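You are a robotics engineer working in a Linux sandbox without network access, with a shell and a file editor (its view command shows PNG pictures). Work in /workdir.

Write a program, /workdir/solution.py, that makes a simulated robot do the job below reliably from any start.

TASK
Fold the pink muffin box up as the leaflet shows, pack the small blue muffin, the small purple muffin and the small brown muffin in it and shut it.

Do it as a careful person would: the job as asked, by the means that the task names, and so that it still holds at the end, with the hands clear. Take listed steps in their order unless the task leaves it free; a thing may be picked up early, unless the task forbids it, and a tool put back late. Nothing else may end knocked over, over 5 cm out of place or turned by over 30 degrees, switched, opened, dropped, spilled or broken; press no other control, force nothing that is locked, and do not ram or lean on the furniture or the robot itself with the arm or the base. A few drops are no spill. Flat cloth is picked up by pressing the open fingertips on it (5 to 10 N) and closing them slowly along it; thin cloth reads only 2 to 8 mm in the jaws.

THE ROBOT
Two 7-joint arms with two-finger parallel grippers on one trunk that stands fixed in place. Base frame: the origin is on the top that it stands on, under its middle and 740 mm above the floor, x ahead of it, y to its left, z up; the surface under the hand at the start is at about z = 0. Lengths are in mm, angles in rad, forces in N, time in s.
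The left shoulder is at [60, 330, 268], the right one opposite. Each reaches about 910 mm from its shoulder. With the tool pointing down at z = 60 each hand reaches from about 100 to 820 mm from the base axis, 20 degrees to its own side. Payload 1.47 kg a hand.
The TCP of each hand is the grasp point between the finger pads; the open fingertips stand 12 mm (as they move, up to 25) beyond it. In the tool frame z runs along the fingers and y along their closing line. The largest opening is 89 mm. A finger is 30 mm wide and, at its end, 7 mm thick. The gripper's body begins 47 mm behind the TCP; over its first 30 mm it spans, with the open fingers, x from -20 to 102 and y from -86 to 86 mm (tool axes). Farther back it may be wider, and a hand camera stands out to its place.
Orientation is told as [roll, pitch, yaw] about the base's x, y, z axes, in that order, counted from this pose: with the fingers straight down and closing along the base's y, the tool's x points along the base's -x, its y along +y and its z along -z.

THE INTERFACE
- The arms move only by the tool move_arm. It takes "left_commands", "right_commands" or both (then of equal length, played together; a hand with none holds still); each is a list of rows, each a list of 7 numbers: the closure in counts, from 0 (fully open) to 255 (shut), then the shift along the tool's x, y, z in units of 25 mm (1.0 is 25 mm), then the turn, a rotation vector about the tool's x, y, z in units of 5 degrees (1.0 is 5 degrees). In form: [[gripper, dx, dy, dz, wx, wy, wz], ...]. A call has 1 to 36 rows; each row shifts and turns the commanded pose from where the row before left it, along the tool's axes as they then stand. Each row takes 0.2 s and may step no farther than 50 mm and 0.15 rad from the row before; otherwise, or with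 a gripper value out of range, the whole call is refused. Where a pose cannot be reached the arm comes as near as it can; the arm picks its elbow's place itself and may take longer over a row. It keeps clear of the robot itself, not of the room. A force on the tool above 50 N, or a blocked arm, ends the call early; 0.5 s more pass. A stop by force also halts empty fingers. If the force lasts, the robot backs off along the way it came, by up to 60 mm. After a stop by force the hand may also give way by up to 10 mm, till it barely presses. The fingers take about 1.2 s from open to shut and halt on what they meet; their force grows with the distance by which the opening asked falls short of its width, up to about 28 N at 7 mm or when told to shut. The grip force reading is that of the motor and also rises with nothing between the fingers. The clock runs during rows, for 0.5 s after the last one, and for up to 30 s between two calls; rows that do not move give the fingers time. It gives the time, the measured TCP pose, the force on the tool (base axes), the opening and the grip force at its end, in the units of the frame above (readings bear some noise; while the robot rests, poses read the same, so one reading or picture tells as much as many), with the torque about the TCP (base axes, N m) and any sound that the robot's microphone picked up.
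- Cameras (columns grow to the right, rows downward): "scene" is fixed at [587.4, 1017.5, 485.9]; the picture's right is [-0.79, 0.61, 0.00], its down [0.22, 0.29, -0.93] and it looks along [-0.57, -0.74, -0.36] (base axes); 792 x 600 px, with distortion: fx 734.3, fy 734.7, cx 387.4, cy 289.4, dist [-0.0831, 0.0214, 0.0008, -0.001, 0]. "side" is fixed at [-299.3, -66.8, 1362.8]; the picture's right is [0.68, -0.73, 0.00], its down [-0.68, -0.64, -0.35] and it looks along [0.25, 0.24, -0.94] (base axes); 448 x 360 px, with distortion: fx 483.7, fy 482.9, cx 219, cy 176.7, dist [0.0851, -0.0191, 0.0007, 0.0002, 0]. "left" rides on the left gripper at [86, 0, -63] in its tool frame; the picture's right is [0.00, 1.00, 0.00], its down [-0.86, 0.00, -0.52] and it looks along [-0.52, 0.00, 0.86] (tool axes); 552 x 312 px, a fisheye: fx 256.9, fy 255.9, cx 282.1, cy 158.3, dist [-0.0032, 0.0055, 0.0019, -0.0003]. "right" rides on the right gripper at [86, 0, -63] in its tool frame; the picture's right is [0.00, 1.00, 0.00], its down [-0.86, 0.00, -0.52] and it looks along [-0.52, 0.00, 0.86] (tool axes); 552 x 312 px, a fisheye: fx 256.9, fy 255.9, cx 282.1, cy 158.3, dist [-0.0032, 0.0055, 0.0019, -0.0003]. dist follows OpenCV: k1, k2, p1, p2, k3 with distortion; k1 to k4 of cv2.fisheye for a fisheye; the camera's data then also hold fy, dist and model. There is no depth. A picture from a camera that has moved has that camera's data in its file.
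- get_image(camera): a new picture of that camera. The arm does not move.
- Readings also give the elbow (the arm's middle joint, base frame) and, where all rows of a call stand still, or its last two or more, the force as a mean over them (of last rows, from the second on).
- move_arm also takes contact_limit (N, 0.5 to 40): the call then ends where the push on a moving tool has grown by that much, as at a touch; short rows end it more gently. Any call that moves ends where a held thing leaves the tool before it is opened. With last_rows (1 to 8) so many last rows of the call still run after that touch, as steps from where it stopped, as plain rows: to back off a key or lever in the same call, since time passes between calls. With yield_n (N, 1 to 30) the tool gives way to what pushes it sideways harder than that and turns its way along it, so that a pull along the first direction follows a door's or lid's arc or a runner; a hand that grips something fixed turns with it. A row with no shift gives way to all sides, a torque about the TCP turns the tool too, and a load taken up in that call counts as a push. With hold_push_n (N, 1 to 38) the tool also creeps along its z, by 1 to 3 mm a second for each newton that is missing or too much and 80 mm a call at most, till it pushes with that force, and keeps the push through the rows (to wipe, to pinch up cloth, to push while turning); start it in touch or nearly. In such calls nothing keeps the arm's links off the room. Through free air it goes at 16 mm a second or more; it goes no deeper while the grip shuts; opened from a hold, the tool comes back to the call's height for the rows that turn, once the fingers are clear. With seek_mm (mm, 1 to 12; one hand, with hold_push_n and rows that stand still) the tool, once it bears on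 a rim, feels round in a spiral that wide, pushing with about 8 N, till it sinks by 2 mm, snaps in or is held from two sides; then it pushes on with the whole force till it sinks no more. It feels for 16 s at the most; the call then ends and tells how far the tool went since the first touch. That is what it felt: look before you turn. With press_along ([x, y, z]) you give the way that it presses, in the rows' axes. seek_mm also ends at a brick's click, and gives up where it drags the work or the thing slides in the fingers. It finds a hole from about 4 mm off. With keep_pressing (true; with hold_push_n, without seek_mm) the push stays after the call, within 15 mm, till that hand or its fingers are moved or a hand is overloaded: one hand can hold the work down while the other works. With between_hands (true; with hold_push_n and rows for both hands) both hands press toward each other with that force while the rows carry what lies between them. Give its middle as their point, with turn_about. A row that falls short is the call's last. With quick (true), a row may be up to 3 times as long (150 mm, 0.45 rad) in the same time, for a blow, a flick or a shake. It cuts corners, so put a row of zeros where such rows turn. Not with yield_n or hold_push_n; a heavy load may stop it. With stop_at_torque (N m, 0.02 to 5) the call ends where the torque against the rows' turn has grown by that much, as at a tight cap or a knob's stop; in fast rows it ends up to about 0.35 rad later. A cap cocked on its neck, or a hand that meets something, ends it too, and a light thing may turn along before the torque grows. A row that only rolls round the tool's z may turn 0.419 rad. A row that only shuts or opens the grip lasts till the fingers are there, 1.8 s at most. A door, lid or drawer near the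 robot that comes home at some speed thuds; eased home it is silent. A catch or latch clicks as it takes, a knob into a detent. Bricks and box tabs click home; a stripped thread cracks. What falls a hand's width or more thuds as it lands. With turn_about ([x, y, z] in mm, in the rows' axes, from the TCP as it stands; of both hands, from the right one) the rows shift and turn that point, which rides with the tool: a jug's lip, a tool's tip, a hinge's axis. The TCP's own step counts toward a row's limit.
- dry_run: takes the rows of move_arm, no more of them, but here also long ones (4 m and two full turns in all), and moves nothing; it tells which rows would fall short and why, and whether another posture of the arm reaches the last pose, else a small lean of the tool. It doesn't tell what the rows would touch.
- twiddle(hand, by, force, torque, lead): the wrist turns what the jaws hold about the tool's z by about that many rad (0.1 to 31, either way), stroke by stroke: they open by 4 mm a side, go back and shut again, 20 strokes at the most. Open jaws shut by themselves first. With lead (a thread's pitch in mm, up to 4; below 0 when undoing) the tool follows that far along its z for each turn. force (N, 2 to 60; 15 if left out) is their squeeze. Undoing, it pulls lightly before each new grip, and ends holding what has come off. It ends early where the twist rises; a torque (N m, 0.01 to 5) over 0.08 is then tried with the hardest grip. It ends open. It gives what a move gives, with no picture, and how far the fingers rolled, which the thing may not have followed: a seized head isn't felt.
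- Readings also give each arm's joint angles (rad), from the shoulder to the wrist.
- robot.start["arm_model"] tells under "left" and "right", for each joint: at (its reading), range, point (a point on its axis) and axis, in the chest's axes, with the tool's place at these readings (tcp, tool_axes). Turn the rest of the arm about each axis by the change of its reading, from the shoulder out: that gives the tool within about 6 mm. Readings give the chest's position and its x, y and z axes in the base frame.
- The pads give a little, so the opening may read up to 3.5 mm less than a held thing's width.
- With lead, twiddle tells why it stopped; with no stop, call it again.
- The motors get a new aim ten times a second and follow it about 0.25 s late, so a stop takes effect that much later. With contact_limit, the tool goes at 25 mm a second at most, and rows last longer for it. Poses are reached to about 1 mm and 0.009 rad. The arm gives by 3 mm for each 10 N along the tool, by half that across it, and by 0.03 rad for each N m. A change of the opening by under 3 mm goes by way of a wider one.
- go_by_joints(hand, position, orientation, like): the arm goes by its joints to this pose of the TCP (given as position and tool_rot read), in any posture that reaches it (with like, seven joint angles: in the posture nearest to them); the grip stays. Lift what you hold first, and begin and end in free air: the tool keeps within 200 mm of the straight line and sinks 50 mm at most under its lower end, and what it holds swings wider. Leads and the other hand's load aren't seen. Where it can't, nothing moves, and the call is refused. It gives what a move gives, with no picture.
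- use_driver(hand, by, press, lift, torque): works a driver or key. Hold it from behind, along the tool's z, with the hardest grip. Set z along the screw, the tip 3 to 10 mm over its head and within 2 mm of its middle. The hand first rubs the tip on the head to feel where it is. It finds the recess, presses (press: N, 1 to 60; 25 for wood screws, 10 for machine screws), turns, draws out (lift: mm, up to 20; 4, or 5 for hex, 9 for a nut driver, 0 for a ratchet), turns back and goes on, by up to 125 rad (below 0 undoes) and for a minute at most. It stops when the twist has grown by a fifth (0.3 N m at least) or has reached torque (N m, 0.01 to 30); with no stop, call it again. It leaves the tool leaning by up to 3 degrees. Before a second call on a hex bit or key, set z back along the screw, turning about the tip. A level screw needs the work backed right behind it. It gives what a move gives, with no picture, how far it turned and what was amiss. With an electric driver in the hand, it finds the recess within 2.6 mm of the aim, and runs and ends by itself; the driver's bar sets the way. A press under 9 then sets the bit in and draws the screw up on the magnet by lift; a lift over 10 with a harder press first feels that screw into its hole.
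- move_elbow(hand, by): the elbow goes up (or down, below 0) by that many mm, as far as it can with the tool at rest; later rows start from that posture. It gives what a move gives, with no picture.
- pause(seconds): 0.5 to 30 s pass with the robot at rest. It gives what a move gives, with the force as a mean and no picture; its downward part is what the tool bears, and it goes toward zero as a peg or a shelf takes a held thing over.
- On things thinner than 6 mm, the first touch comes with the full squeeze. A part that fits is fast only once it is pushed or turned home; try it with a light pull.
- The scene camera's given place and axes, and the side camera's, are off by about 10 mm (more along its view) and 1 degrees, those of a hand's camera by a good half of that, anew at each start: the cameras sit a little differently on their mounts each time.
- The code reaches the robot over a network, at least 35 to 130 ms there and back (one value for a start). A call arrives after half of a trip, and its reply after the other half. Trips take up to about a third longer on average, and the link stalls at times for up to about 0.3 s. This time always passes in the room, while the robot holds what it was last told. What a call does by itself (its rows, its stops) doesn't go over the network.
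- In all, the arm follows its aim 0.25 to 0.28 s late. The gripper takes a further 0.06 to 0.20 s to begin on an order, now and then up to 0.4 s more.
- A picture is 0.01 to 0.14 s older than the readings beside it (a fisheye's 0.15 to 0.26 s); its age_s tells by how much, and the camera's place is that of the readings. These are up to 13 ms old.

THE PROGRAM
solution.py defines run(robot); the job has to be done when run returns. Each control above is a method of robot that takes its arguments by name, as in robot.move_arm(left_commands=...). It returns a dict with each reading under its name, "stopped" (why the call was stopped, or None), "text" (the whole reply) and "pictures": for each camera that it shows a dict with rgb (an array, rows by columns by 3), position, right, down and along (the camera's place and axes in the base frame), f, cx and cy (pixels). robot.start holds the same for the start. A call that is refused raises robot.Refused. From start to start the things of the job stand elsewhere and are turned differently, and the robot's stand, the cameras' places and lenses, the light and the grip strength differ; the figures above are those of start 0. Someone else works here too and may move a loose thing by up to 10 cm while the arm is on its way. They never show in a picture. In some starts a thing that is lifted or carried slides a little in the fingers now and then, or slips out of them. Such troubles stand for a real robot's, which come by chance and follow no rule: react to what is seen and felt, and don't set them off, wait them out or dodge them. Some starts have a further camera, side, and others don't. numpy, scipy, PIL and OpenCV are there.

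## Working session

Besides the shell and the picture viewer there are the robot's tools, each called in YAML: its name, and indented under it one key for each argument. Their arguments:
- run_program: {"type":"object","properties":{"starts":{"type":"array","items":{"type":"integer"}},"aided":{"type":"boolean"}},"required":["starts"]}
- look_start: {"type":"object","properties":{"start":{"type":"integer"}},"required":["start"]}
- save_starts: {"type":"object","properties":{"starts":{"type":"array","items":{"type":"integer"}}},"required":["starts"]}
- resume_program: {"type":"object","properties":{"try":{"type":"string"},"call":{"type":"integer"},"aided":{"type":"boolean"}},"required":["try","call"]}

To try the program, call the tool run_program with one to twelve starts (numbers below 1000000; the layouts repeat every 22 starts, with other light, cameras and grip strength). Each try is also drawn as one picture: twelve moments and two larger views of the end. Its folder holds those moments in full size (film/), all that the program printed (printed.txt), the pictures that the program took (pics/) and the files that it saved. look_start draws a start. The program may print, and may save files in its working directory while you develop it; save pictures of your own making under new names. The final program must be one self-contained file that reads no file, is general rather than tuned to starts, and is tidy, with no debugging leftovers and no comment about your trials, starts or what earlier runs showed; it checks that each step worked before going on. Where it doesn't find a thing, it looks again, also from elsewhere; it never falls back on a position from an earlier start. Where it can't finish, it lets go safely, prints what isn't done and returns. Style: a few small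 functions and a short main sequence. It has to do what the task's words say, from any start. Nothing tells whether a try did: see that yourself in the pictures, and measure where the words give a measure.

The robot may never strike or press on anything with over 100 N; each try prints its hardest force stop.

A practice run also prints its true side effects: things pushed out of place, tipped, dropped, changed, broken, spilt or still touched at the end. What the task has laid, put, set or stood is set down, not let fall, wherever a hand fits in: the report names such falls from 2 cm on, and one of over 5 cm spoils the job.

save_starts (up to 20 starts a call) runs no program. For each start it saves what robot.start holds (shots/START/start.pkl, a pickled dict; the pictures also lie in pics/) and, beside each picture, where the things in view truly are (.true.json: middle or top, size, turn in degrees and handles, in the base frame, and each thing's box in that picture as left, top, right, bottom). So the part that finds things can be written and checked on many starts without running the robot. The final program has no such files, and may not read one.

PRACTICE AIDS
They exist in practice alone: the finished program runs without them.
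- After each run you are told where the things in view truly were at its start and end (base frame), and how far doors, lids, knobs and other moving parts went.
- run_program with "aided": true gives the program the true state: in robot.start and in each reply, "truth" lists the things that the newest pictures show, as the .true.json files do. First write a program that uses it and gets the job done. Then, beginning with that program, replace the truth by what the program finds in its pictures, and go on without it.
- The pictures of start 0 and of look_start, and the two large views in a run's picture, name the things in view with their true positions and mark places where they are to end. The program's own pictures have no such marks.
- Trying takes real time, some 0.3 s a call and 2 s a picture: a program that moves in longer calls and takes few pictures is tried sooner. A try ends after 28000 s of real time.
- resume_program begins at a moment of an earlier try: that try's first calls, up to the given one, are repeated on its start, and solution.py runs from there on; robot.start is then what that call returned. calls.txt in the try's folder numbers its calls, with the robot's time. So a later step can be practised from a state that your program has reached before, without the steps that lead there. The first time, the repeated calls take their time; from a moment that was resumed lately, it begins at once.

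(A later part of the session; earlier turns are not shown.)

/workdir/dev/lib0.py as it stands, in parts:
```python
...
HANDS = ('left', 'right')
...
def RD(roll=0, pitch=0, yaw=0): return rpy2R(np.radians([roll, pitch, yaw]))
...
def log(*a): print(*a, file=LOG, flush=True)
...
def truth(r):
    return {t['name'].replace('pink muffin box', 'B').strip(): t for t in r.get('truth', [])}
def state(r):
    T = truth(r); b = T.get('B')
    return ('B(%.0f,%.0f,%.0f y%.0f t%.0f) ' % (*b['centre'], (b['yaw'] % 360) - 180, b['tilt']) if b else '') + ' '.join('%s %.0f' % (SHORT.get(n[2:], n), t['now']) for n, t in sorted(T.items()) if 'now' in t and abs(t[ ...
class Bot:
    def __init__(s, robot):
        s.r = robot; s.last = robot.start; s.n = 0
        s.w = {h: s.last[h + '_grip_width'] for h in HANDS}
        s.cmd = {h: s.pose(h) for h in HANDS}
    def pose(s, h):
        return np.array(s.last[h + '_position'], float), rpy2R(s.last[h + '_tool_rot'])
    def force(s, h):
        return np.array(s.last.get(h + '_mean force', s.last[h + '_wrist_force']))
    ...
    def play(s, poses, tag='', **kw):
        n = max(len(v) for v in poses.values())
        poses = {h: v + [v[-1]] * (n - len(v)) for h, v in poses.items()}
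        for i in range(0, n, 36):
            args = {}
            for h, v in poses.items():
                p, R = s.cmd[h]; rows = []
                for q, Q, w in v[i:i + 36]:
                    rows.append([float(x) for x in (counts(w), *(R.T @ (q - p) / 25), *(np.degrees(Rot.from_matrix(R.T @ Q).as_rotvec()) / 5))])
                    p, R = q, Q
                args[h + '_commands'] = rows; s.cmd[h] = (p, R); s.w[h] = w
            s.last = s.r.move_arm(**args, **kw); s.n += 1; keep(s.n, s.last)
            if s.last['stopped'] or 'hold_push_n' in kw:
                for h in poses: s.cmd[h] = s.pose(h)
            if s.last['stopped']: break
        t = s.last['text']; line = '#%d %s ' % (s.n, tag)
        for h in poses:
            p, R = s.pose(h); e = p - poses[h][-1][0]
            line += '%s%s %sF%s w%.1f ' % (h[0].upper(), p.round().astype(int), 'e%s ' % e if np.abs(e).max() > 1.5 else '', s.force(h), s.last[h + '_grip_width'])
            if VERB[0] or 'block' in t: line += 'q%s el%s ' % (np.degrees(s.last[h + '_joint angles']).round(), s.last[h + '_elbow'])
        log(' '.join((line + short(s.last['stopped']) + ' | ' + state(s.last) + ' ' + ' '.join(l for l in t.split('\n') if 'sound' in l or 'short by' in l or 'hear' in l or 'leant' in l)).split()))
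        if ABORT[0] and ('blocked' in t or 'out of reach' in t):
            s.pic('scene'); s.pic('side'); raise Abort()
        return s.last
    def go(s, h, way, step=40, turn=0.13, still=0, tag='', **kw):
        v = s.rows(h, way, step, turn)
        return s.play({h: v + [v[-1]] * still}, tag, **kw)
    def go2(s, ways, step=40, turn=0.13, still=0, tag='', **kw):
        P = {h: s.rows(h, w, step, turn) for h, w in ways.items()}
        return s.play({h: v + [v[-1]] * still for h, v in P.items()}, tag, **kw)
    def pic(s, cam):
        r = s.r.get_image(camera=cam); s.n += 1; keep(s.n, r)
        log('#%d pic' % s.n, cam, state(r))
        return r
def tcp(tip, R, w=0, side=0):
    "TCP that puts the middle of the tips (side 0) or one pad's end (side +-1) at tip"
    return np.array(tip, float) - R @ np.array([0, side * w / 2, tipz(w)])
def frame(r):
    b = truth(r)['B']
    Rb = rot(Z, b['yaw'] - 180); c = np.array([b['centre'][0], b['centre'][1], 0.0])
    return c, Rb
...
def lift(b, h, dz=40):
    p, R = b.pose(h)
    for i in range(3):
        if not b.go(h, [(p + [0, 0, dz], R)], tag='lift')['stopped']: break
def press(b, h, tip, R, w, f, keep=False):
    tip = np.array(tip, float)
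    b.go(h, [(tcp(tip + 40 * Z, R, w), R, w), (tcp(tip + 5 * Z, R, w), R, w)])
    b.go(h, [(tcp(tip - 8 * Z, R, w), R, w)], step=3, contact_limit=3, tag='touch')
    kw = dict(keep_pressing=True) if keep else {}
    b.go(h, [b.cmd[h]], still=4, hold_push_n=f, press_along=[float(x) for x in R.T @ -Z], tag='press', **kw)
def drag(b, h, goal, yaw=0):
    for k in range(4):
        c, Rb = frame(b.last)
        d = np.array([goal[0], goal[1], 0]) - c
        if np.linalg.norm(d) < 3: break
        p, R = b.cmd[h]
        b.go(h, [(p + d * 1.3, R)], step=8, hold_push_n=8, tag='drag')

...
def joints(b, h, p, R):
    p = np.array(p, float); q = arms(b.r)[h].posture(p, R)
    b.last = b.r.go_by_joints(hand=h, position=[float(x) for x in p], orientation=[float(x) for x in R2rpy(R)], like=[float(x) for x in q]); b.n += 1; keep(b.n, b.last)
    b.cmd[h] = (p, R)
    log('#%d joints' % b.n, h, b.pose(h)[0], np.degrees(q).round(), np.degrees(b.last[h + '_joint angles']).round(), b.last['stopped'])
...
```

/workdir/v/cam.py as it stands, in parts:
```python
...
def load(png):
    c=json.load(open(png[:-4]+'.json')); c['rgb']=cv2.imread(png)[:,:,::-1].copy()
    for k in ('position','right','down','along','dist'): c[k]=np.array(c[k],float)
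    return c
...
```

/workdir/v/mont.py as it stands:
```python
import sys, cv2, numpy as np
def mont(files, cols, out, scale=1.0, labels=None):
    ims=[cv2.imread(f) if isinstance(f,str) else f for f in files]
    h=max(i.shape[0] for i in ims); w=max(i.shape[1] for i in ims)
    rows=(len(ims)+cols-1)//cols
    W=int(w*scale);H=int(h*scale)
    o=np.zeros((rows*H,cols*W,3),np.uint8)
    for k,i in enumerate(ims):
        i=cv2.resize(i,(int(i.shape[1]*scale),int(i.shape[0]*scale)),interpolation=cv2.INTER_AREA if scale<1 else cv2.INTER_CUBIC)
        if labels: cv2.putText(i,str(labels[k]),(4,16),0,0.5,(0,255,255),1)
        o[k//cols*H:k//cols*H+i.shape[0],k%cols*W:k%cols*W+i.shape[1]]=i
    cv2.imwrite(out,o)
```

```bash
cd /workdir; python3 - <<'EOF'
import pickle
f=open('runs/016_start0/rec.pkl','rb')
while True:
    try: n,r=pickle.load(f)
    except EOFError: break
    if n in (5,9,16): print(n, r['text'][:1500].split('truth')[0], '\n', list(r.keys()),'\n')
EOF
python3 - <<'EOF'
import sys; sys.path.insert(0,'/workdir/v')
from mont import mont
mont(['/workdir/shots/%d/pics/000_scene.png'%i for i in range(20)],5,'/workdir/v/scenes.png',0.5,list(range(20)))
EOF
```

```text
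5 clock: 12.0
left_position: [199.8, 330.0, 329.3]
left_tool_rot: [-0.002, -0.002, -0.001]
left_wrist_force: [-0.1, -0.8, 0.0]
left_moment: [-0.02, -0.02, 0.0]
left_grip_width: 88.9
left_grip_force: 0.0
left_joint angles: [0.201, -1.201, -0.08, 2.539, -0.075, 1.799, -2.988]
left_elbow: [-190.8, 385.5, 423.2]
right_position: [193.8, 155.1, 27.4]
right_tool_rot: [0.0, -0.003, -0.347]
right_wrist_force: [0.8, -0.5, 1.6]
right_moment: [-0.02, -0.01, -0.01]
right_grip_width: 0.1
right_grip_force: 22.3
right_joint angles: [1.15, 0.435, 0.154, 2.11, -0.119, 0.606, -1.408]
right_elbow: [121.6, -168.6, 509.9]
right joints allow a turn about the tool's z of: [5.061, -2.269]
chest position: [-0.1, -0.1, 267.8]
chest axes: [[1.0, 0.0, 0.0], [0.0, 1.0, 0.0], [0.0, 0.0, 1.0]]
stopped in row 4 (right hand): the force on the tool changed by as much as was asked; the commanded pose now lies on the row's line, as far along as the tool got 
 ['stopped', 'text', 'clock', 'left_position', 'left_tool_rot', 'left_wrist_force', 'left_moment', 'left_grip_width', 'left_grip_force', 'left_joint angles', 'left_elbow', 'right_position', 'right_tool_rot', 'right_wrist_force', 'right_moment', 'right_grip_width', 'right_grip_force', 'right_joint angles', 'right_elbow', "right joints allow a turn about the tool's z of", 'chest position', 'chest axes', 'stopped in row 4 (right hand)', 'truth'] 

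9 clock: 17.8
left_position: [199.8, 330.0, 329.3]
left_tool_rot: [-0.002, -0.002, -0.001]
left_wrist_force: [-0.4, -0.7, -0.1]
left_moment: [0.01, 0.0, -0.02]
left_grip_width: 88.9
left_grip_force: 0.0
left_joint angles: [0.201, -1.201, -0.08, 2.539, -0.075, 1.799, -2.988]
left_elbow: [-190.8, 385.5, 423.2]
right_position: [121.5, 111.8, 27.4]
right_tool_rot: [0.012, 0.0, -0.349]
right_wrist_force: [1.2, -1.7, 19.3]
right_moment: [0.3, -0.14, -0.01]
right_grip_width: 0.1
right_grip_force: 22.6
right_joint angles: [1.218, 0.29, 0.204, 2.347, -0.126, 0.499, -1.267]
right_elbow: [97.5, -199.4, 531.7]
right joints allow a turn about the tool's z of: [5.061, -2.443]
chest position: [-0.1, -0.1, 267.8]
chest axes: [[1.0, 0.0, 0.0], [0.0, 1.0, 0.0], [0.0, 0.0, 1.0]] 
 ['stopped', 'text', 'clock', 'left_position', 'left_tool_rot', 'left_wrist_force', 'left_moment', 'left_grip_width', 'left_grip_force', 'left_joint angles', 'left_elbow', 'right_position', 'right_tool_rot', 'right_wrist_force', 'right_moment', 'right_grip_width', 'right_grip_force', 'right_joint angles', 'right_elbow', "right joints allow a turn about the tool's z of", 'chest position', 'chest axes', 'truth'] 

16 clock: 30.2
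left_position: [0.1, 131.9, 24.4]
left_tool_rot: [0.0, -0.002, -0.015]
left_wrist_force: [-1.7, -0.5, 3.8]
left_moment: [0.03, 0.08, 0.02]
left_grip_width: 0.0
left_grip_force: 17.3
left_joint angles: [1.63, -0.442, 0.407, 3.157, 0.417, 0.428, -1.539]
left_elbow: [43.4, 414.4, 555.5]
left hand out of reach, approached as far as the arm can: row 3 (row 3: the arm would meet the robot's body; short by 4.0 mm and 0.0 rad)
right_position: [281.0, 124.5, 24.5]
right_tool_rot: [0.009, -0.002, -1.594]
right_wrist_force: [5.7, -1.3, 10.1]
right_moment: [-0.04, -0.13, -0.01]
right_grip_width: 0.1
right_grip_force: 22.3
right_joint angles: [1.112, 0.44, 0.007, 2.105, -0.021, 0.593, -0.412]
right_elbow: [135.8, -174.3, 512.4]
left joints allow a turn about the tool's z of: [1.571, 0.0]
right joints allow a turn about the tool's z of: [4.189, -3.316]
chest position: [-0.1, -0.1, 267.8]
chest axes: [[1.0, 0.0, 0.0001], [0.0, 1.0, 0.0001], [-0.0001, -0.0001, 1.0]] 
 ['stopped', 'text', 'clock', 'left_position', 'left_tool_rot', 'left_wrist_force', 'left_moment', 'left_grip_width', 'left_grip_force', 'left_joint angles', 'left_elbow', 'left hand out of reach, approached as far as the arm can', 'right_position', 'right_tool_rot', 'right_wrist_force', 'right_moment', 'right_grip_width', 'right_grip_force', 'right_joint angles', 'right_elbow', "left joints allow a turn about the tool's z of", "right joints allow a turn about the tool's z of", 'chest position', 'chest axes', 'truth'] 
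```

View /workdir/v/scenes.png

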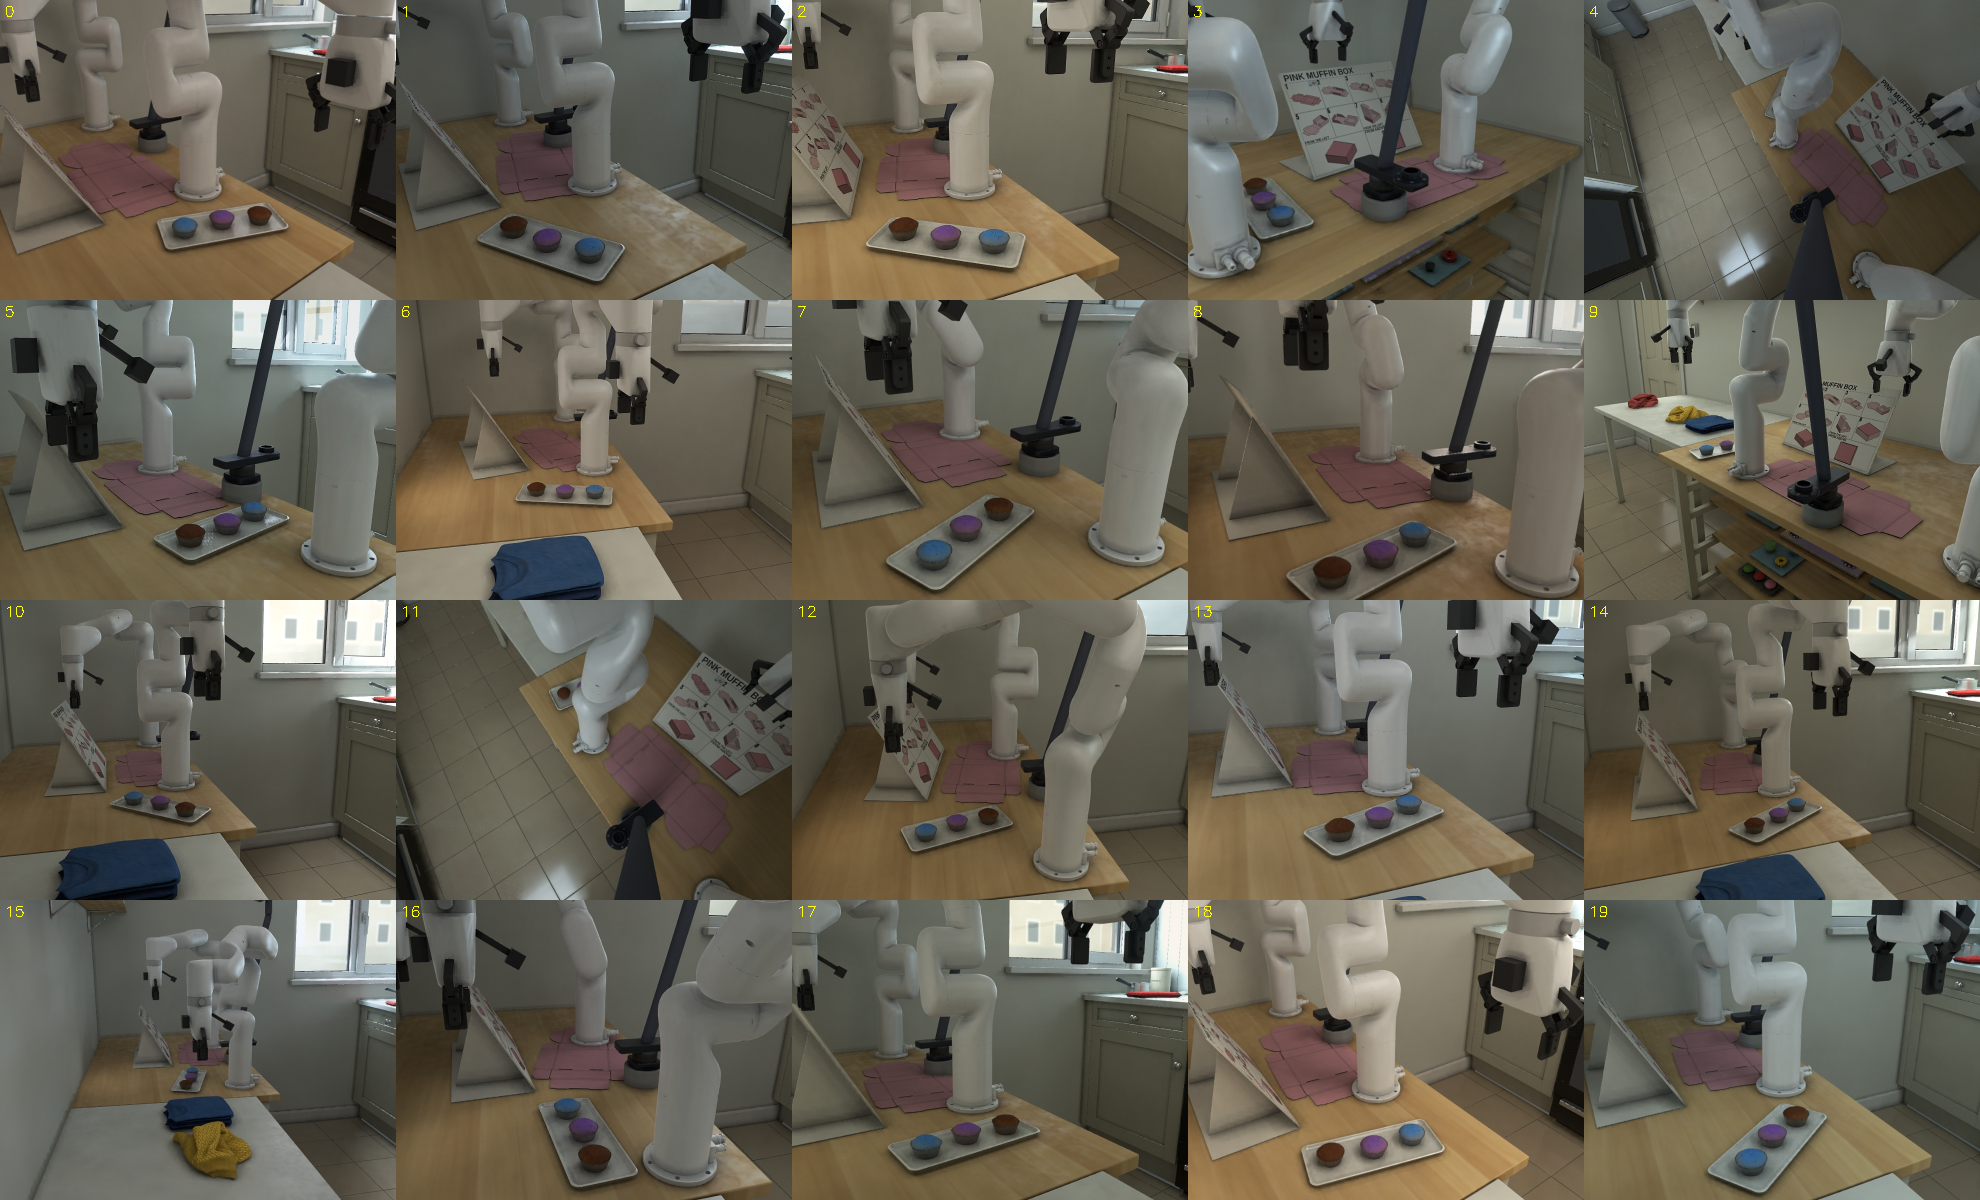

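```bash
cd /workdir; python3 - <<'EOF'
s=open('dev/lib0.py').read()
s=s.replace("""            if s.last['stopped'] or 'hold_push_n' in kw:
                for h in poses: s.cmd[h] = s.pose(h)
""","""            for h in poses:
                p, R = s.pose(h); F = s.force(h)
                if s.last['stopped'] or 'hold_push_n' in kw:
                    f = R.T @ F; s.cmd[h] = (p - R @ (f * [0.15, 0.15, 0.3]), s.cmd[h][1] if np.linalg.norm(R - s.cmd[h][1]) < 0.04 else R); s.dirty[h] = True
                elif s.dirty[h] and np.linalg.norm(F) < 1.6:
                    s.cmd[h] = (p, s.cmd[h][1]); s.dirty[h] = False
""")
s=s.replace("s.cmd = {h: s.pose(h) for h in HANDS}","s.cmd = {h: s.pose(h) for h in HANDS}; s.dirty = {h: False for h in HANDS}")
s=s.replace("        b.go(h, [(p + d * 1.3, R)], step=8, hold_push_n=8, tag='drag')","        b.go(h, [(p + d * 1.25, R)], step=8, hold_push_n=8, tag='drag')")
open('dev/lib0.py','w').write(s)
EOF
cat > dev/e12.py <<'EOF'
def main(robot):
    b = Bot(robot)
    joints(b,'left',(300,330,330),RD(0,0,-90))
    R=RD(0,0,0)
    b.go('right',[((280,121,250),R,80),((280,121,40),R,80)])
    b.go('right',[((500,121,40),R,80)],step=15)
    b.go('right',[((470,121,100),R,0),((250,155,100),R,0)])
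    c,Rb = frame(b.pic('side'))
    press(b,'right',c+[0,-70,3],RD(0,0,0),0,8)
    drag(b,'right',(320,20))
    lift(b,'right',100)
    c,Rb = frame(b.pic('side'))
    RR=Rb@RD(0,0,-90); RL=Rb@RD(0,0,-90)
    def hr(u,z): return (tcp(c+Rb@[-76.5-u-7,0,z],RR,0),RR,0)
    def hl(u,z): return (tcp(c+Rb@[76.5+u+7,0,z],RL,0),RL,0)
    b.go('right',[hr(57,100)])
    b.go('left',[(hl(57,200))])
    def both(pts,**k): return b.go2({'left':[hl(*p) for p in pts],'right':[hr(*p) for p in pts]},**k)
    both([(57,20)],still=2)
    both([(57,-0.5)],step=5,still=3)
    both([(45,-0.5)],step=3,still=3,tag='squeeze')
    for th in [5,10,20,30,40]:
        t=np.radians(th); r=51*np.cos(t)-6*np.cos(t)**2
        both([(r,51*np.sin(t)*0.9)],step=3,still=3,tag='th %d'%th)
    b.pic('scene')
    if truth(b.last)['B left side']['now']<20: raise Abort
    for u,z in [(25,31),(45,31),(10,38),(25,38),(40,38),(0,39),(10,38),(20,36),(35,36)]:
        both([(u,z)],step=5,still=3,tag='%d %d'%(u,z))
    b.pic('scene')
    for u,z in [(0,39),(-10,38),(10,38),(25,38),(-10,34),(-10,22),(-10,38),(0,39),(10,39),(25,39)]:
        both([(u,z)],step=5,still=3,tag='%d %d'%(u,z))
    log(state(robot.pause(seconds=10)))
    log(state(robot.pause(seconds=30)))
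EOF
dev/mk e12
```

```text
(no output)
```

run_program:
  starts: [0]
  aided: true

```text
start 0: the program ran to its end; ended at 46 s after 24 calls; force stops 0; side effects: none; picture: runs/017_start0/film.png
truly, at the start (base frame, mm): pink muffin box middle [194.0, 155.0, 2.0], turned 176.0 degrees; small blue muffin middle [206.0, 473.0, 21.0], turned -111.0 degrees; pink muffin box inside top [194.0, 153.0, 3.0], turned 176.0 degrees; small purple muffin middle [121.0, 497.0, 21.0], turned -41.0 degrees; small brown muffin middle [42.0, 537.0, 21.0], turned 29.0 degrees; box leaflet middle [417.0, 121.0, 133.0], turned -92.0 degrees; pink muffin box left back ear middle [289.0, 41.0, 2.0], turned to 0.0 degrees (shut 90.0, open 0.0); pink muffin box left side middle [296.0, 148.0, 2.0], turned to -0.0 degrees (shut 90.0, open 0.0); pink muffin box left lid wing middle [271.0, -64.0, 2.0], turned to 0.0 degrees (shut 90.0, open 0.0); pink muffin box back wall middle [187.0, 48.0, 2.0], turned to -0.0 degrees (shut 90.0, open 0.0); pink muffin box left front ear middle [303.0, 255.0, 2.0], turned to -0.0 degrees (shut 90.0, open 0.0); pink muffin box lid middle [180.0, -54.0, 2.0], turned to 0.0 degrees (shut 90.0, open 0.0); folded blue t-shirt middle [292.0, 871.0, 31.0], turned -89.0 degrees; long platter middle [123.0, 501.0, 6.0], turned 69.0 degrees; folded navy t-shirt middle [295.0, 875.0, 10.0], turned -91.0 degrees; pink muffin box front wall middle [202.0, 262.0, 2.0], turned to -0.0 degrees (shut 90.0, open 0.0)
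truly, at the end (base frame, mm): pink muffin box middle [330.0, 18.0, 2.0], turned 174.0 degrees; small blue muffin middle [206.0, 473.0, 21.0], turned -111.0 degrees; pink muffin box inside top [330.0, 16.0, 3.0], turned 174.0 degrees; small purple muffin middle [121.0, 497.0, 21.0], turned -41.0 degrees; small brown muffin middle [42.0, 537.0, 21.0], turned 29.0 degrees; pink muffin box left side middle [432.0, 7.0, 2.0], turned to 0.7 degrees (shut 90.0, open 0.0); pink muffin box right side middle [229.0, 28.0, 2.0], turned to 0.7 degrees (shut 90.0, open 0.0); pink muffin box left back ear middle [421.0, -99.0, 2.0], turned to 0.1 degrees (shut 90.0, open 0.0); pink muffin box right back ear middle [218.0, -78.0, 2.0], turned to -0.1 degrees (shut 90.0, open 0.0); pink muffin box left front ear middle [443.0, 114.0, 2.0], turned to 0.2 degrees (shut 90.0, open 0.0); pink muffin box right front ear middle [240.0, 135.0, 2.0], turned to 0.0 degrees (shut 90.0, open 0.0); pink muffin box back wall middle [319.0, -89.0, 2.0], turned to -0.1 degrees (shut 90.0, open 0.0); pink muffin box front wall middle [341.0, 124.0, 2.0], turned to -0.1 degrees (shut 90.0, open 0.0); pink muffin box wall top middle [344.0, 153.0, 2.0], turned to 0.1 degrees (shut 90.0, open 0.0); box leaflet middle [601.0, 122.0, 133.0], turned -90.0 degrees; pink muffin box inner wall middle [347.0, 181.0, 2.0], turned to 0.1 degrees (shut 90.0, open 0.0)
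truly, parts that move: pink muffin box left back ear turns from 90 (shut) to 0 (open) degrees: 0 at the start, 0 to 0.1 on the way, 0.1 at the end; pink muffin box left side turns from 90 (shut) to 0 (open) degrees: -0 at the start, -0 to 3.4 on the way, 0.7 at the end; pink muffin box left lid wing turns from 90 (shut) to 0 (open) degrees: 0 at the start, 0 to 0.2 on the way, 0.2 at the end; pink muffin box back wall turns from 90 (shut) to 0 (open) degrees: -0 at the start, -1.4 to -0 on the way, -0.1 at the end; pink muffin box left front ear turns from 90 (shut) to 0 (open) degrees: -0 at the start, -0 to 0.2 on the way, 0.2 at the end; pink muffin box lid turns from 90 (shut) to 0 (open) degrees: 0 at the start, 0 to 0.1 on the way, 0 at the end; pink muffin box front wall turns from 90 (shut) to 0 (open) degrees: -0 at the start, -0.1 to -0 on the way, -0.1 at the end; pink muffin box inner wall turns from 90 (shut) to 0 (open) degrees: 0 at the start, 0 to 0.1 on the way, 0.1 at the end
```

```bash
cd /workdir; dev/lg
```

```text
runs/017_start0
#1 joints left [299.6 329.1 329.6] [ -0. -47.  -0. 138.  -0.  89.  90.] [ -2. -47.   1. 138.   1.  89.  89.] None
#2 R[282 120 39] e[ 1.7 -1.4 -0.7] F[ 0.4 -0.9 -0.3] w79.9 | B(194,155,2 y-4 t0)
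#3 R[501 120 40] F[-1.1 0. 0.2] w79.9 | B(194,155,2 y-4 t0)
#4 R[252 156 100] e[ 1.8 0.7 -0.5] F[0. 0.2 0.6] w0.4 | B(194,155,2 y-4 t0)
#5 pic side B(194,155,2 y-4 t0) 
#6 R[195 86 33] F[ 0.7 -0.1 0.8] w0.4 | B(194,155,2 y-4 t0)
#7 touch R[194 86 28] e[0.5 1. 8.1] F[-0.4 -0.4 0.2] w0.4 row 4R: TOUCH | B(194,155,2 y-4 t0)
#8 press R[195 86 27] F[-1.4 -1.5 7.1] w0.4 | B(195,155,2 y-4 t0)
#9 drag R[351 -82 27] e[0. 0. 1.9] F[-3. 2. 7.7] w0.4 | B(312,46,2 y-5 t0)
#10 drag R[ 362 -114 27] e[0.2 0.8 2.2] F[-1.6 3.1 8.1] w0.4 | B(324,18,2 y-5 t0)
#11 drag R[ 359 -114 27] e[ 2.3 -1.5 2.6] F[ 2.9 -0.4 8.2] w0.4 | B(322,19,2 y-6 t0)
#12 lift R[ 358 -112 127] e[-1.6 1.7 -0.4] F[-1. 0.8 -0.9] w0.4 | B(322,18,2 y-6 t0)
#13 pic side B(322,18,2 y-6 t0) 
#14 R[181 32 126] F[0.2 0.4 0. ] w0.4 | B(322,18,2 y-6 t0)
#15 L[462 2 225] F[ 0. -0.8 0. ] w0.1 | B(322,18,2 y-6 t0)
#16 L[461 -1 45] e[-0.5 -4. 0.9] F[ 0.2 -0.3 -0.5] w0.1 R[182 32 45] F[ 0.2 -0. -0.1] w0.4 | B(322,18,2 y-6 t0)
#17 L[462 3 26] F[-0.1 0.2 -0. ] w0.1 R[181 32 25] F[-0.1 0.2 0.3] w0.4 | B(322,18,2 y-6 t0)
#18 squeeze L[454 4 28] e[ 4.1 -0.9 3.6] F[ 6.3 -0.9 -0.2] w0.1 R[189 31 24] e[-4.9 -0.4 0.5] F[-7.6 -0.6 3.1] w0.4 | B(322,18,3 y-6 t1)
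#19 th 5 L[454 4 32] e[ 4.2 -0.8 3.1] F[ 6.5 -0.8 -0.1] w0.1 R[189 31 28] e[-5. -0.8 -0.2] F[-6.3 0.6 -0.4] w0.4 | B(322,18,7 y-6 t1)
#20 th 10 L[454 4 36] e[ 5. -0.1 3.8] F[ 7.3 -1.1 -0.4] w0.1 R[190 31 32] e[-5. -0.5 -0.4] F[-7.7 1.1 -0.5] w0.4 | B(322,19,11 y-5 t1)
#21 th 20 L[454 6 44] e[6.6 0.8 4.1] F[ 9.2 -1. 0.1] w0.1 R[190 31 40] e[-6.4 -0.5 -0.4] F[-9. 0.9 -0.5] w0.4 | B(322,19,19 y-5 t1)
#22 th 30 L[454 5 53] e[9.3 0.2 5.9] F[12.8 -1.2 -0.1] w0.1 R[191 29 45] e[-8.4 -1.5 -2.4] F[-12.9 1.3 -0.7] w0.4 | B(323,18,23 y-5 t2) LS 3 RS 4
#23 th 40 L[441 4 55] F[-0.1 0.2 0.1] w0.1 R[203 30 54] F[0.2 0.1 0.2] w0.4 | B(330,18,2 y-6 t0)
#24 pic scene B(330,18,2 y-6 t0) 
ABORTED
```

```bash
cd /workdir; cat > dev/e13.py <<'EOF'
def main(robot):
    b = Bot(robot)
    c,Rb = frame(b.pic('side'))
    b.go('right',[((c+Rb@[-40,0,80]),Rb@RD(0,0,0),80)])
    press(b,'right',c+Rb@[-50,0,3],Rb@RD(0,0,0),80,22,True)
    h='left'
    o = Rb@X; C = c+Rb@[76.5,0,1.5]
    R = Rb@RD(0,0,-90)
    def hand(u,z): return (tcp(C+(u+7)*o+z*Z,R,0),R,0)
    def along(th): t=np.radians(th); return [float(x) for x in R.T@(-np.cos(t)*o-np.sin(t)*Z)]
    b.go(h,[hand(57,200),hand(57,10)],still=2)
    b.go(h,[hand(57,-2)],step=5,still=2)
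    b.go(h,[hand(51,-2)],step=3,still=5,hold_push_n=8,press_along=along(0),tag='edge')
    L=50
    def arc(th): t=np.radians(th); return L*np.cos(t)*o+L*np.sin(t)*Z
    for a0,a1 in [(0,10),(10,20),(20,35),(35,50),(50,65)]:
        p=b.cmd[h][0]
        b.go(h,[(p+arc(t)-arc(a0),R,0) for t in np.arange(a0+2.5,a1+0.1,2.5)],still=2,hold_push_n=8,press_along=along((a0+a1)/2),tag='th %d'%a1)
    b.pic('scene')
    if truth(b.last)['B left side']['now']<20: raise Abort
    b.go(h,[hand(35,60),hand(55,50),hand(55,25)],step=5,still=3)
    for u,z in [(25,31),(45,31),(10,38),(25,38),(40,38),(0,39),(10,38),(20,36),(35,36),(0,39),(-10,38),(10,38),(25,38),(-10,34),(-10,22),(-10,38),(0,39),(10,39),(25,39)]:
        b.go(h,[hand(u,z)],step=5,still=3,tag='%d %d'%(u,z))
    log(state(robot.pause(seconds=10)))
    log(state(robot.pause(seconds=30)))
EOF
dev/mk e13
```

```text
(no output)
```

resume_program:
  try: "017_start0"
  call: 12
  aided: true

```text
start 0: the program ran to its end; ended at 50 s after 14 calls; force stops 0; side effects: muffin box is still touched; picture: runs/018_start0/film.png
truly, at the start (base frame, mm): pink muffin box middle [194.0, 155.0, 2.0], turned 176.0 degrees; small blue muffin middle [206.0, 473.0, 21.0], turned -111.0 degrees; pink muffin box inside top [194.0, 153.0, 3.0], turned 176.0 degrees; small purple muffin middle [121.0, 497.0, 21.0], turned -41.0 degrees; small brown muffin middle [42.0, 537.0, 21.0], turned 29.0 degrees; box leaflet middle [417.0, 121.0, 133.0], turned -92.0 degrees; pink muffin box left back ear middle [289.0, 41.0, 2.0], turned to 0.0 degrees (shut 90.0, open 0.0); pink muffin box left side middle [296.0, 148.0, 2.0], turned to -0.0 degrees (shut 90.0, open 0.0); pink muffin box left lid wing middle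 [271.0, -64.0, 2.0], turned to 0.0 degrees (shut 90.0, open 0.0); pink muffin box back wall middle [187.0, 48.0, 2.0], turned to -0.0 degrees (shut 90.0, open 0.0); pink muffin box left front ear middle [303.0, 255.0, 2.0], turned to -0.0 degrees (shut 90.0, open 0.0); pink muffin box lid middle [180.0, -54.0, 2.0], turned to 0.0 degrees (shut 90.0, open 0.0); folded blue t-shirt middle [292.0, 871.0, 31.0], turned -89.0 degrees; long platter middle [123.0, 501.0, 6.0], turned 69.0 degrees; folded navy t-shirt middle [295.0, 875.0, 10.0], turned -91.0 degrees; pink muffin box front wall middle [202.0, 262.0, 2.0], turned to -0.0 degrees (shut 90.0, open 0.0)
truly, at the end (base frame, mm): pink muffin box middle [324.0, 19.0, 2.0], turned 175.0 degrees; small blue muffin middle [206.0, 473.0, 21.0], turned -111.0 degrees; pink muffin box inside top [324.0, 18.0, 3.0], turned 175.0 degrees; small purple muffin middle [121.0, 497.0, 21.0], turned -41.0 degrees; small brown muffin middle [42.0, 537.0, 21.0], turned 29.0 degrees; pink muffin box left side middle [426.0, 10.0, 7.0], turned to 11.2 degrees (shut 90.0, open 0.0); pink muffin box right side middle [223.0, 29.0, 2.0], turned to 0.3 degrees (shut 90.0, open 0.0); pink muffin box left front ear middle [435.0, 117.0, 7.0], turned to -0.0 degrees (shut 90.0, open 0.0); pink muffin box left back ear middle [416.0, -96.0, 6.0], turned to 0.1 degrees (shut 90.0, open 0.0); pink muffin box back wall middle [315.0, -87.0, 2.0], turned to 0.1 degrees (shut 90.0, open 0.0); pink muffin box right back ear middle [213.0, -78.0, 2.0], turned to 0.3 degrees (shut 90.0, open 0.0); pink muffin box front wall middle [334.0, 126.0, 2.0], turned to 0.0 degrees (shut 90.0, open 0.0); pink muffin box right front ear middle [233.0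, 136.0, 2.0], turned to -0.0 degrees (shut 90.0, open 0.0); pink muffin box wall top middle [337.0, 155.0, 2.0], turned to 0.0 degrees (shut 90.0, open 0.0); pink muffin box inner wall middle [339.0, 183.0, 2.0], turned to -0.0 degrees (shut 90.0, open 0.0); pink muffin box lid middle [305.0, -189.0, 2.0], turned to -0.1 degrees (shut 90.0, open 0.0)
truly, parts that move: pink muffin box left back ear turns from 90 (shut) to 0 (open) degrees: 0 at the start, 0 to 0.1 on the way, 0.1 at the end; pink muffin box left side turns from 90 (shut) to 0 (open) degrees: -0 at the start, -0 to 21.2 on the way, 11.2 at the end; pink muffin box left lid wing turns from 90 (shut) to 0 (open) degrees: 0 at the start, 0 to 0.2 on the way, 0.2 at the end; pink muffin box back wall turns from 90 (shut) to 0 (open) degrees: -0 at the start, -0 to 0.1 on the way, 0.1 at the end; pink muffin box left front ear turns from 90 (shut) to 0 (open) degrees: -0 at the start, -0 to -0 on the way, -0 at the end; pink muffin box lid turns from 90 (shut) to 0 (open) degrees: 0 at the start, -0.1 to 0.1 on the way, -0.1 at the end; pink muffin box front wall turns from 90 (shut) to 0 (open) degrees: -0 at the start, -0 to -0 on the way, 0 at the end; pink muffin box inner wall turns from 90 (shut) to 0 (open) degrees: 0 at the start, 0 to 0 on the way, -0 at the end
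```

```bash
cd /workdir; dev/lg
```

```text
runs/018_start0
#1 pic side B(324,18,2 y-5 t0) 
#2 R[283 21 80] F[ 0.6 0.4 -0.4] w80.5 | B(324,18,2 y-5 t0)
#3 R[274 24 25] F[ 0.4 -0.6 0.2] w80.5 | B(324,18,2 y-5 t0)
#4 touch R[274 22 19] e[ 0. -0.9 7.9] F[-0.2 -0.2 2.2] w80.5 row 4R: TOUCH | B(324,18,2 y-5 t0)
#5 press R[275 23 17] e[ 0.4 1.6 -1. ] F[-4.7 -4.2 18.8] w83.2 | B(324,18,2 y-5 t0)
#6 L[462 7 37] e[-1.8 1.2 1.3] F[ 0.4 -0.2 -0.5] w0.0 | B(325,19,2 y-5 t0)
#7 L[464 6 25] F[ 0. -0.1 -0.2] w0.0 | B(325,19,2 y-5 t0)
#8 edge L[457 8 27] e[-1.3 1.6 2.9] F[ 7.7 -1. 0.1] w0.0 | B(325,19,2 y-5 t0) LS 3
#9 th 10 L[456 8 35] F[ 7.8 -1.1 -1.8] w0.0 | B(324,19,2 y-5 t0) LS 12
#10 th 20 L[453 9 43] F[ 7.8 -0.3 -1.4] w0.0 | B(324,19,2 y-5 t0) LS 21
#11 th 35 L[439 9 52] e[-6.9 -0.9 -3.2] F[ 0.5 -0.4 0.3] w0.0 | B(324,19,2 y-5 t0) LS 11
#12 th 50 L[410 11 43] e[-19.7 1.5 -18.2] F[-0.1 -0.1 0.1] w0.0 | B(324,19,2 y-5 t0) LS 11
#13 th 65 L[385 15 27] e[-14.2 2.6 -22.8] F[-0.2 0. 0. ] w0.0 | B(324,19,2 y-5 t0) LS 11 the left wrist leant on something, up to 10 N
#14 pic scene B(324,19,2 y-5 t0) LS 11
ABORTED
```

```bash
cd /workdir; cut -c1-110 runs/018_start0/calls.txt | tail -16; cat > dev/e14.py <<'EOF'
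def main(robot):
    b = Bot(robot); b.w['left']=0; b.w['right']=80
    c,Rb = frame(b.last)
    h='left'
    o = Rb@X; C = c+Rb@[76.5,0,1.5]
    R = Rb@RD(0,0,-90)
    def hand(u,z): return (tcp(C+(u+7)*o+z*Z,R,0),R,0)
    b.dirty[h]=True
    b.go(h,[hand(60,18)],step=5,still=2)
    b.go(h,[hand(57,0)],step=5,still=2)
    for th in [11,20,30,40,50]:
        t=np.radians(th); r=51*np.cos(t)-6*np.cos(t)**2
        b.go(h,[hand(r,max(0,51*np.sin(t)-10))],step=3,still=3,tag='th %d'%th)
    if truth(b.last)['B left side']['now']<20: raise Abort
    for u,z in [(25,31),(45,31),(10,38),(25,38),(0,39),(10,38),(20,36),(0,39),(-10,38),(-10,38),(10,38),(25,38),(-10,34),(-10,22),(-10,38),(0,39),(10,39),(25,39)]:
        b.go(h,[hand(u,z)],step=5,still=3,tag='%d %d'%(u,z))
    log(state(robot.pause(seconds=10)))
    log(state(robot.pause(seconds=30)))
EOF
dev/mk e14
```

```text
11 24.1 s move_arm
12 25.4 s move_arm
13 25.5 s get_image
14 27.6 s move_arm
15 28.6 s move_arm
16 30.1 s move_arm
17 31.7 s move_arm
18 35.7 s move_arm
19 37.2 s move_arm
20 39.2 s move_arm
21 41.0 s move_arm
22 42.8 s move_arm
23 45.0 s move_arm
24 47.2 s move_arm
25 49.4 s move_arm
26 49.5 s get_image
```

resume_program:
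  try: "018_start0"
  call: 22
  aided: true

```text
start 0: the program ran to its end; ended at 56 s after 7 calls; force stops 0; side effects: muffin box is still touched; picture: runs/019_start0/film.png
truly, at the start (base frame, mm): pink muffin box middle [194.0, 155.0, 2.0], turned 176.0 degrees; small blue muffin middle [206.0, 473.0, 21.0], turned -111.0 degrees; pink muffin box inside top [194.0, 153.0, 3.0], turned 176.0 degrees; small purple muffin middle [121.0, 497.0, 21.0], turned -41.0 degrees; small brown muffin middle [42.0, 537.0, 21.0], turned 29.0 degrees; box leaflet middle [417.0, 121.0, 133.0], turned -92.0 degrees; pink muffin box left back ear middle [289.0, 41.0, 2.0], turned to 0.0 degrees (shut 90.0, open 0.0); pink muffin box left side middle [296.0, 148.0, 2.0], turned to -0.0 degrees (shut 90.0, open 0.0); pink muffin box left lid wing middle [271.0, -64.0, 2.0], turned to 0.0 degrees (shut 90.0, open 0.0); pink muffin box back wall middle [187.0, 48.0, 2.0], turned to -0.0 degrees (shut 90.0, open 0.0); pink muffin box left front ear middle [303.0, 255.0, 2.0], turned to -0.0 degrees (shut 90.0, open 0.0); pink muffin box lid middle [180.0, -54.0, 2.0], turned to 0.0 degrees (shut 90.0, open 0.0); folded blue t-shirt middle [292.0, 871.0, 31.0], turned -89.0 degrees; long platter middle [123.0, 501.0, 6.0], turned 69.0 degrees; folded navy t-shirt middle [295.0, 875.0, 10.0], turned -91.0 degrees; pink muffin box front wall middle [202.0, 262.0, 2.0], turned to -0.0 degrees (shut 90.0, open 0.0)
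truly, at the end (base frame, mm): pink muffin box middle [325.0, 19.0, 2.0], turned 175.0 degrees; small blue muffin middle [206.0, 473.0, 21.0], turned -111.0 degrees; pink muffin box inside top [324.0, 18.0, 3.0], turned 175.0 degrees; small purple muffin middle [121.0, 497.0, 21.0], turned -41.0 degrees; small brown muffin middle [42.0, 537.0, 21.0], turned 29.0 degrees; pink muffin box right side middle [223.0, 29.0, 2.0], turned to 0.3 degrees (shut 90.0, open 0.0); pink muffin box left side middle [426.0, 10.0, 2.0], turned to 1.0 degrees (shut 90.0, open 0.0); pink muffin box back wall middle [315.0, -87.0, 2.0], turned to 0.1 degrees (shut 90.0, open 0.0); pink muffin box right back ear middle [213.0, -78.0, 2.0], turned to 0.3 degrees (shut 90.0, open 0.0); pink muffin box front wall middle [334.0, 126.0, 2.0], turned to 0.0 degrees (shut 90.0, open 0.0); pink muffin box left front ear middle [436.0, 117.0, 2.0], turned to -0.0 degrees (shut 90.0, open 0.0); pink muffin box left back ear middle [416.0, -96.0, 2.0], turned to 0.1 degrees (shut 90.0, open 0.0); pink muffin box right front ear middle [233.0, 136.0, 2.0], turned to -0.0 degrees (shut 90.0, open 0.0); pink muffin box wall top middle [337.0, 155.0, 2.0], turned to 0.0 degrees (shut 90.0, open 0.0); pink muffin box inner wall middle [340.0, 183.0, 2.0], turned to -0.0 degrees (shut 90.0, open 0.0); box leaflet middle [601.0, 123.0, 133.0], turned -90.0 degrees
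truly, parts that move: pink muffin box left back ear turns from 90 (shut) to 0 (open) degrees: 0 at the start, 0 to 0.1 on the way, 0.1 at the end; pink muffin box left side turns from 90 (shut) to 0 (open) degrees: -0 at the start, -0 to 11.5 on the way, 1 at the end; pink muffin box left lid wing turns from 90 (shut) to 0 (open) degrees: 0 at the start, 0 to 0.2 on the way, 0.2 at the end; pink muffin box back wall turns from 90 (shut) to 0 (open) degrees: -0 at the start, -0 to 0.1 on the way, 0.1 at the end; pink muffin box left front ear turns from 90 (shut) to 0 (open) degrees: -0 at the start, -0 to -0 on the way, -0 at the end; pink muffin box lid turns from 90 (shut) to 0 (open) degrees: 0 at the start, -0.1 to 0 on the way, -0.1 at the end; pink muffin box front wall turns from 90 (shut) to 0 (open) degrees: -0 at the start, -0 to -0 on the way, 0 at the end; pink muffin box right back ear turns from 90 (shut) to 0 (open) degrees: 0.3 at the start, 0.3 to 0.3 on the way, 0.3 at the end
```

```bash
cd /workdir; dev/lg
```

```text
runs/019_start0
#1 L[467 7 44] F[ 0.2 0.1 -0.1] w0.0 | B(324,19,2 y-5 t0)
#2 L[464 7 26] F[ 0.1 0.1 -0.2] w0.0 | B(324,19,2 y-5 t0)
#3 th 11 L[452 8 27] F[1.2 0.6 3. ] w0.0 | B(324,19,2 y-5 t0)
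#4 th 20 L[449 9 34] F[-0.1 -0.1 -0. ] w0.0 | B(324,19,2 y-5 t0)
#5 th 30 L[446 9 42] F[ 0.1 -0.1 -0.1] w0.0 | B(325,19,2 y-5 t0)
#6 th 40 L[442 10 48] F[ 0.4 0.2 -0.1] w0.0 | B(325,19,2 y-5 t0)
#7 th 50 L[437 9 56] F[-0.3 0.1 0.1] w0.0 | B(325,19,2 y-5 t0)
ABORTED
```

```bash
cd /workdir; cat > dev/e15.py <<'EOF'
def main(robot):
    b = Bot(robot)
    c,Rb = frame(b.pic('side'))
    b.go('right',[((c+Rb@[-40,0,80]),Rb@RD(0,0,0),80)])
    press(b,'right',c+Rb@[-60,0,3],Rb@RD(0,0,0),80,32,True)
    h='left'
    o = Rb@X; C = c+Rb@[76.5,0,1.5]
    R = Rb@RD(0,0,-90)
    def hand(u,z): return (tcp(C+(u+7)*o+z*Z,R,0),R,0)
    def along(th): t=np.radians(th); return [float(x) for x in R.T@(-np.cos(t)*o-np.sin(t)*Z)]
    L=50
    def arc(th): t=np.radians(th); return L*np.cos(t)*o+L*np.sin(t)*Z
    b.go(h,[hand(57,200),hand(57,10)],still=2)
    for F in (14,18,11):
        b.go(h,[hand(57,-2.5)],step=5,still=2)
        b.go(h,[hand(51,-2.5)],step=3,still=5,hold_push_n=F,press_along=along(0),tag='edge')
        for a0,a1 in [(0,10),(10,20),(20,30),(30,40)]:
            p=b.cmd[h][0]
            b.go(h,[(p+arc(t)-arc(a0),R,0) for t in np.arange(a0+2.5,a1+0.1,2.5)],still=1,hold_push_n=F,press_along=along(0),tag='th %d'%a1)
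            if np.linalg.norm(b.force(h))<3: break
        b.go(h,[(b.pose(h)[0]+[3,0,5],R,0),hand(60,50),hand(60,25)],step=5,still=3)
        if truth(b.last)['B left side']['now']>5: break
    if truth(b.last)['B left side']['now']<15: raise Abort
    for u,z in [(45,15),(35,25),(25,31),(45,31),(10,38),(25,38),(0,39),(10,38),(20,36),(0,39),(-10,38),(-10,38),(10,38),(25,38),(-10,34),(-10,22),(-10,38),(0,39),(10,39),(25,39)]:
        b.go(h,[hand(u,z)],step=5,still=3,tag='%d %d'%(u,z))
    log(state(robot.pause(seconds=10)))
    log(state(robot.pause(seconds=30)))
EOF
dev/mk e15
```

```text
(no output)
```

resume_program:
  try: "017_start0"
  call: 12
  aided: true

```text
start 0: the program ran to its end; ended at 129 s after 35 calls; force stops 0; side effects: muffin box is still touched; picture: runs/020_start0/film.png
truly, at the start (base frame, mm): pink muffin box middle [194.0, 155.0, 2.0], turned 176.0 degrees; small blue muffin middle [206.0, 473.0, 21.0], turned -111.0 degrees; pink muffin box inside top [194.0, 153.0, 3.0], turned 176.0 degrees; small purple muffin middle [121.0, 497.0, 21.0], turned -41.0 degrees; small brown muffin middle [42.0, 537.0, 21.0], turned 29.0 degrees; box leaflet middle [417.0, 121.0, 133.0], turned -92.0 degrees; pink muffin box left back ear middle [289.0, 41.0, 2.0], turned to 0.0 degrees (shut 90.0, open 0.0); pink muffin box left side middle [296.0, 148.0, 2.0], turned to -0.0 degrees (shut 90.0, open 0.0); pink muffin box left lid wing middle [271.0, -64.0, 2.0], turned to 0.0 degrees (shut 90.0, open 0.0); pink muffin box back wall middle [187.0, 48.0, 2.0], turned to -0.0 degrees (shut 90.0, open 0.0); pink muffin box left front ear middle [303.0, 255.0, 2.0], turned to -0.0 degrees (shut 90.0, open 0.0);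 pink muffin box lid middle [180.0, -54.0, 2.0], turned to 0.0 degrees (shut 90.0, open 0.0); folded blue t-shirt middle [292.0, 871.0, 31.0], turned -89.0 degrees; long platter middle [123.0, 501.0, 6.0], turned 69.0 degrees; folded navy t-shirt middle [295.0, 875.0, 10.0], turned -91.0 degrees; pink muffin box front wall middle [202.0, 262.0, 2.0], turned to -0.0 degrees (shut 90.0, open 0.0)
truly, at the end (base frame, mm): pink muffin box middle [326.0, 21.0, 2.0], turned 175.0 degrees; small blue muffin middle [206.0, 473.0, 21.0], turned -111.0 degrees; pink muffin box inside top [326.0, 20.0, 3.0], turned 175.0 degrees; small purple muffin middle [121.0, 497.0, 21.0], turned -41.0 degrees; small brown muffin middle [42.0, 537.0, 21.0], turned 29.0 degrees; pink muffin box right side middle [224.0, 31.0, 2.0], turned to 0.4 degrees (shut 90.0, open 0.0); pink muffin box left side middle [427.0, 12.0, 9.0], turned to 17.0 degrees (shut 90.0, open 0.0); pink muffin box right back ear middle [214.0, -75.0, 2.0], turned to 0.3 degrees (shut 90.0, open 0.0); pink muffin box right front ear middle [234.0, 138.0, 2.0], turned to -0.0 degrees (shut 90.0, open 0.0); pink muffin box left back ear middle [416.0, -94.0, 9.0], turned to 0.1 degrees (shut 90.0, open 0.0); pink muffin box left front ear middle [436.0, 119.0, 9.0], turned to -0.0 degrees (shut 90.0, open 0.0); pink muffin box front wall middle [336.0, 128.0, 2.0], turned to 0.0 degrees (shut 90.0, open 0.0); pink muffin box back wall middle [316.0, -86.0, 2.0], turned to 0.2 degrees (shut 90.0, open 0.0); pink muffin box wall top middle [339.0, 157.0, 2.0], turned to 0.0 degrees (shut 90.0, open 0.0); pink muffin box inner wall middle [341.0, 185.0, 2.0], turned to -0.0 degrees (shut 90.0, open 0.0); box leaflet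 middle [601.0, 123.0, 133.0], turned -90.0 degrees
truly, parts that move: pink muffin box left back ear turns from 90 (shut) to 0 (open) degrees: 0 at the start, 0 to 0.1 on the way, 0.1 at the end; pink muffin box left side turns from 90 (shut) to 0 (open) degrees: -0 at the start, -0 to 46.8 on the way, 17 at the end; pink muffin box left lid wing turns from 90 (shut) to 0 (open) degrees: 0 at the start, 0 to 0.2 on the way, 0.2 at the end; pink muffin box back wall turns from 90 (shut) to 0 (open) degrees: -0 at the start, -0 to 0.2 on the way, 0.2 at the end; pink muffin box left front ear turns from 90 (shut) to 0 (open) degrees: -0 at the start, -0 to -0 on the way, -0 at the end; pink muffin box lid turns from 90 (shut) to 0 (open) degrees: 0 at the start, 0 to 0 on the way, 0 at the end; pink muffin box front wall turns from 90 (shut) to 0 (open) degrees: -0 at the start, -0 to -0 on the way, 0 at the end; pink muffin box right back ear turns from 90 (shut) to 0 (open) degrees: 0.3 at the start, 0.3 to 0.3 on the way, 0.3 at the end
```

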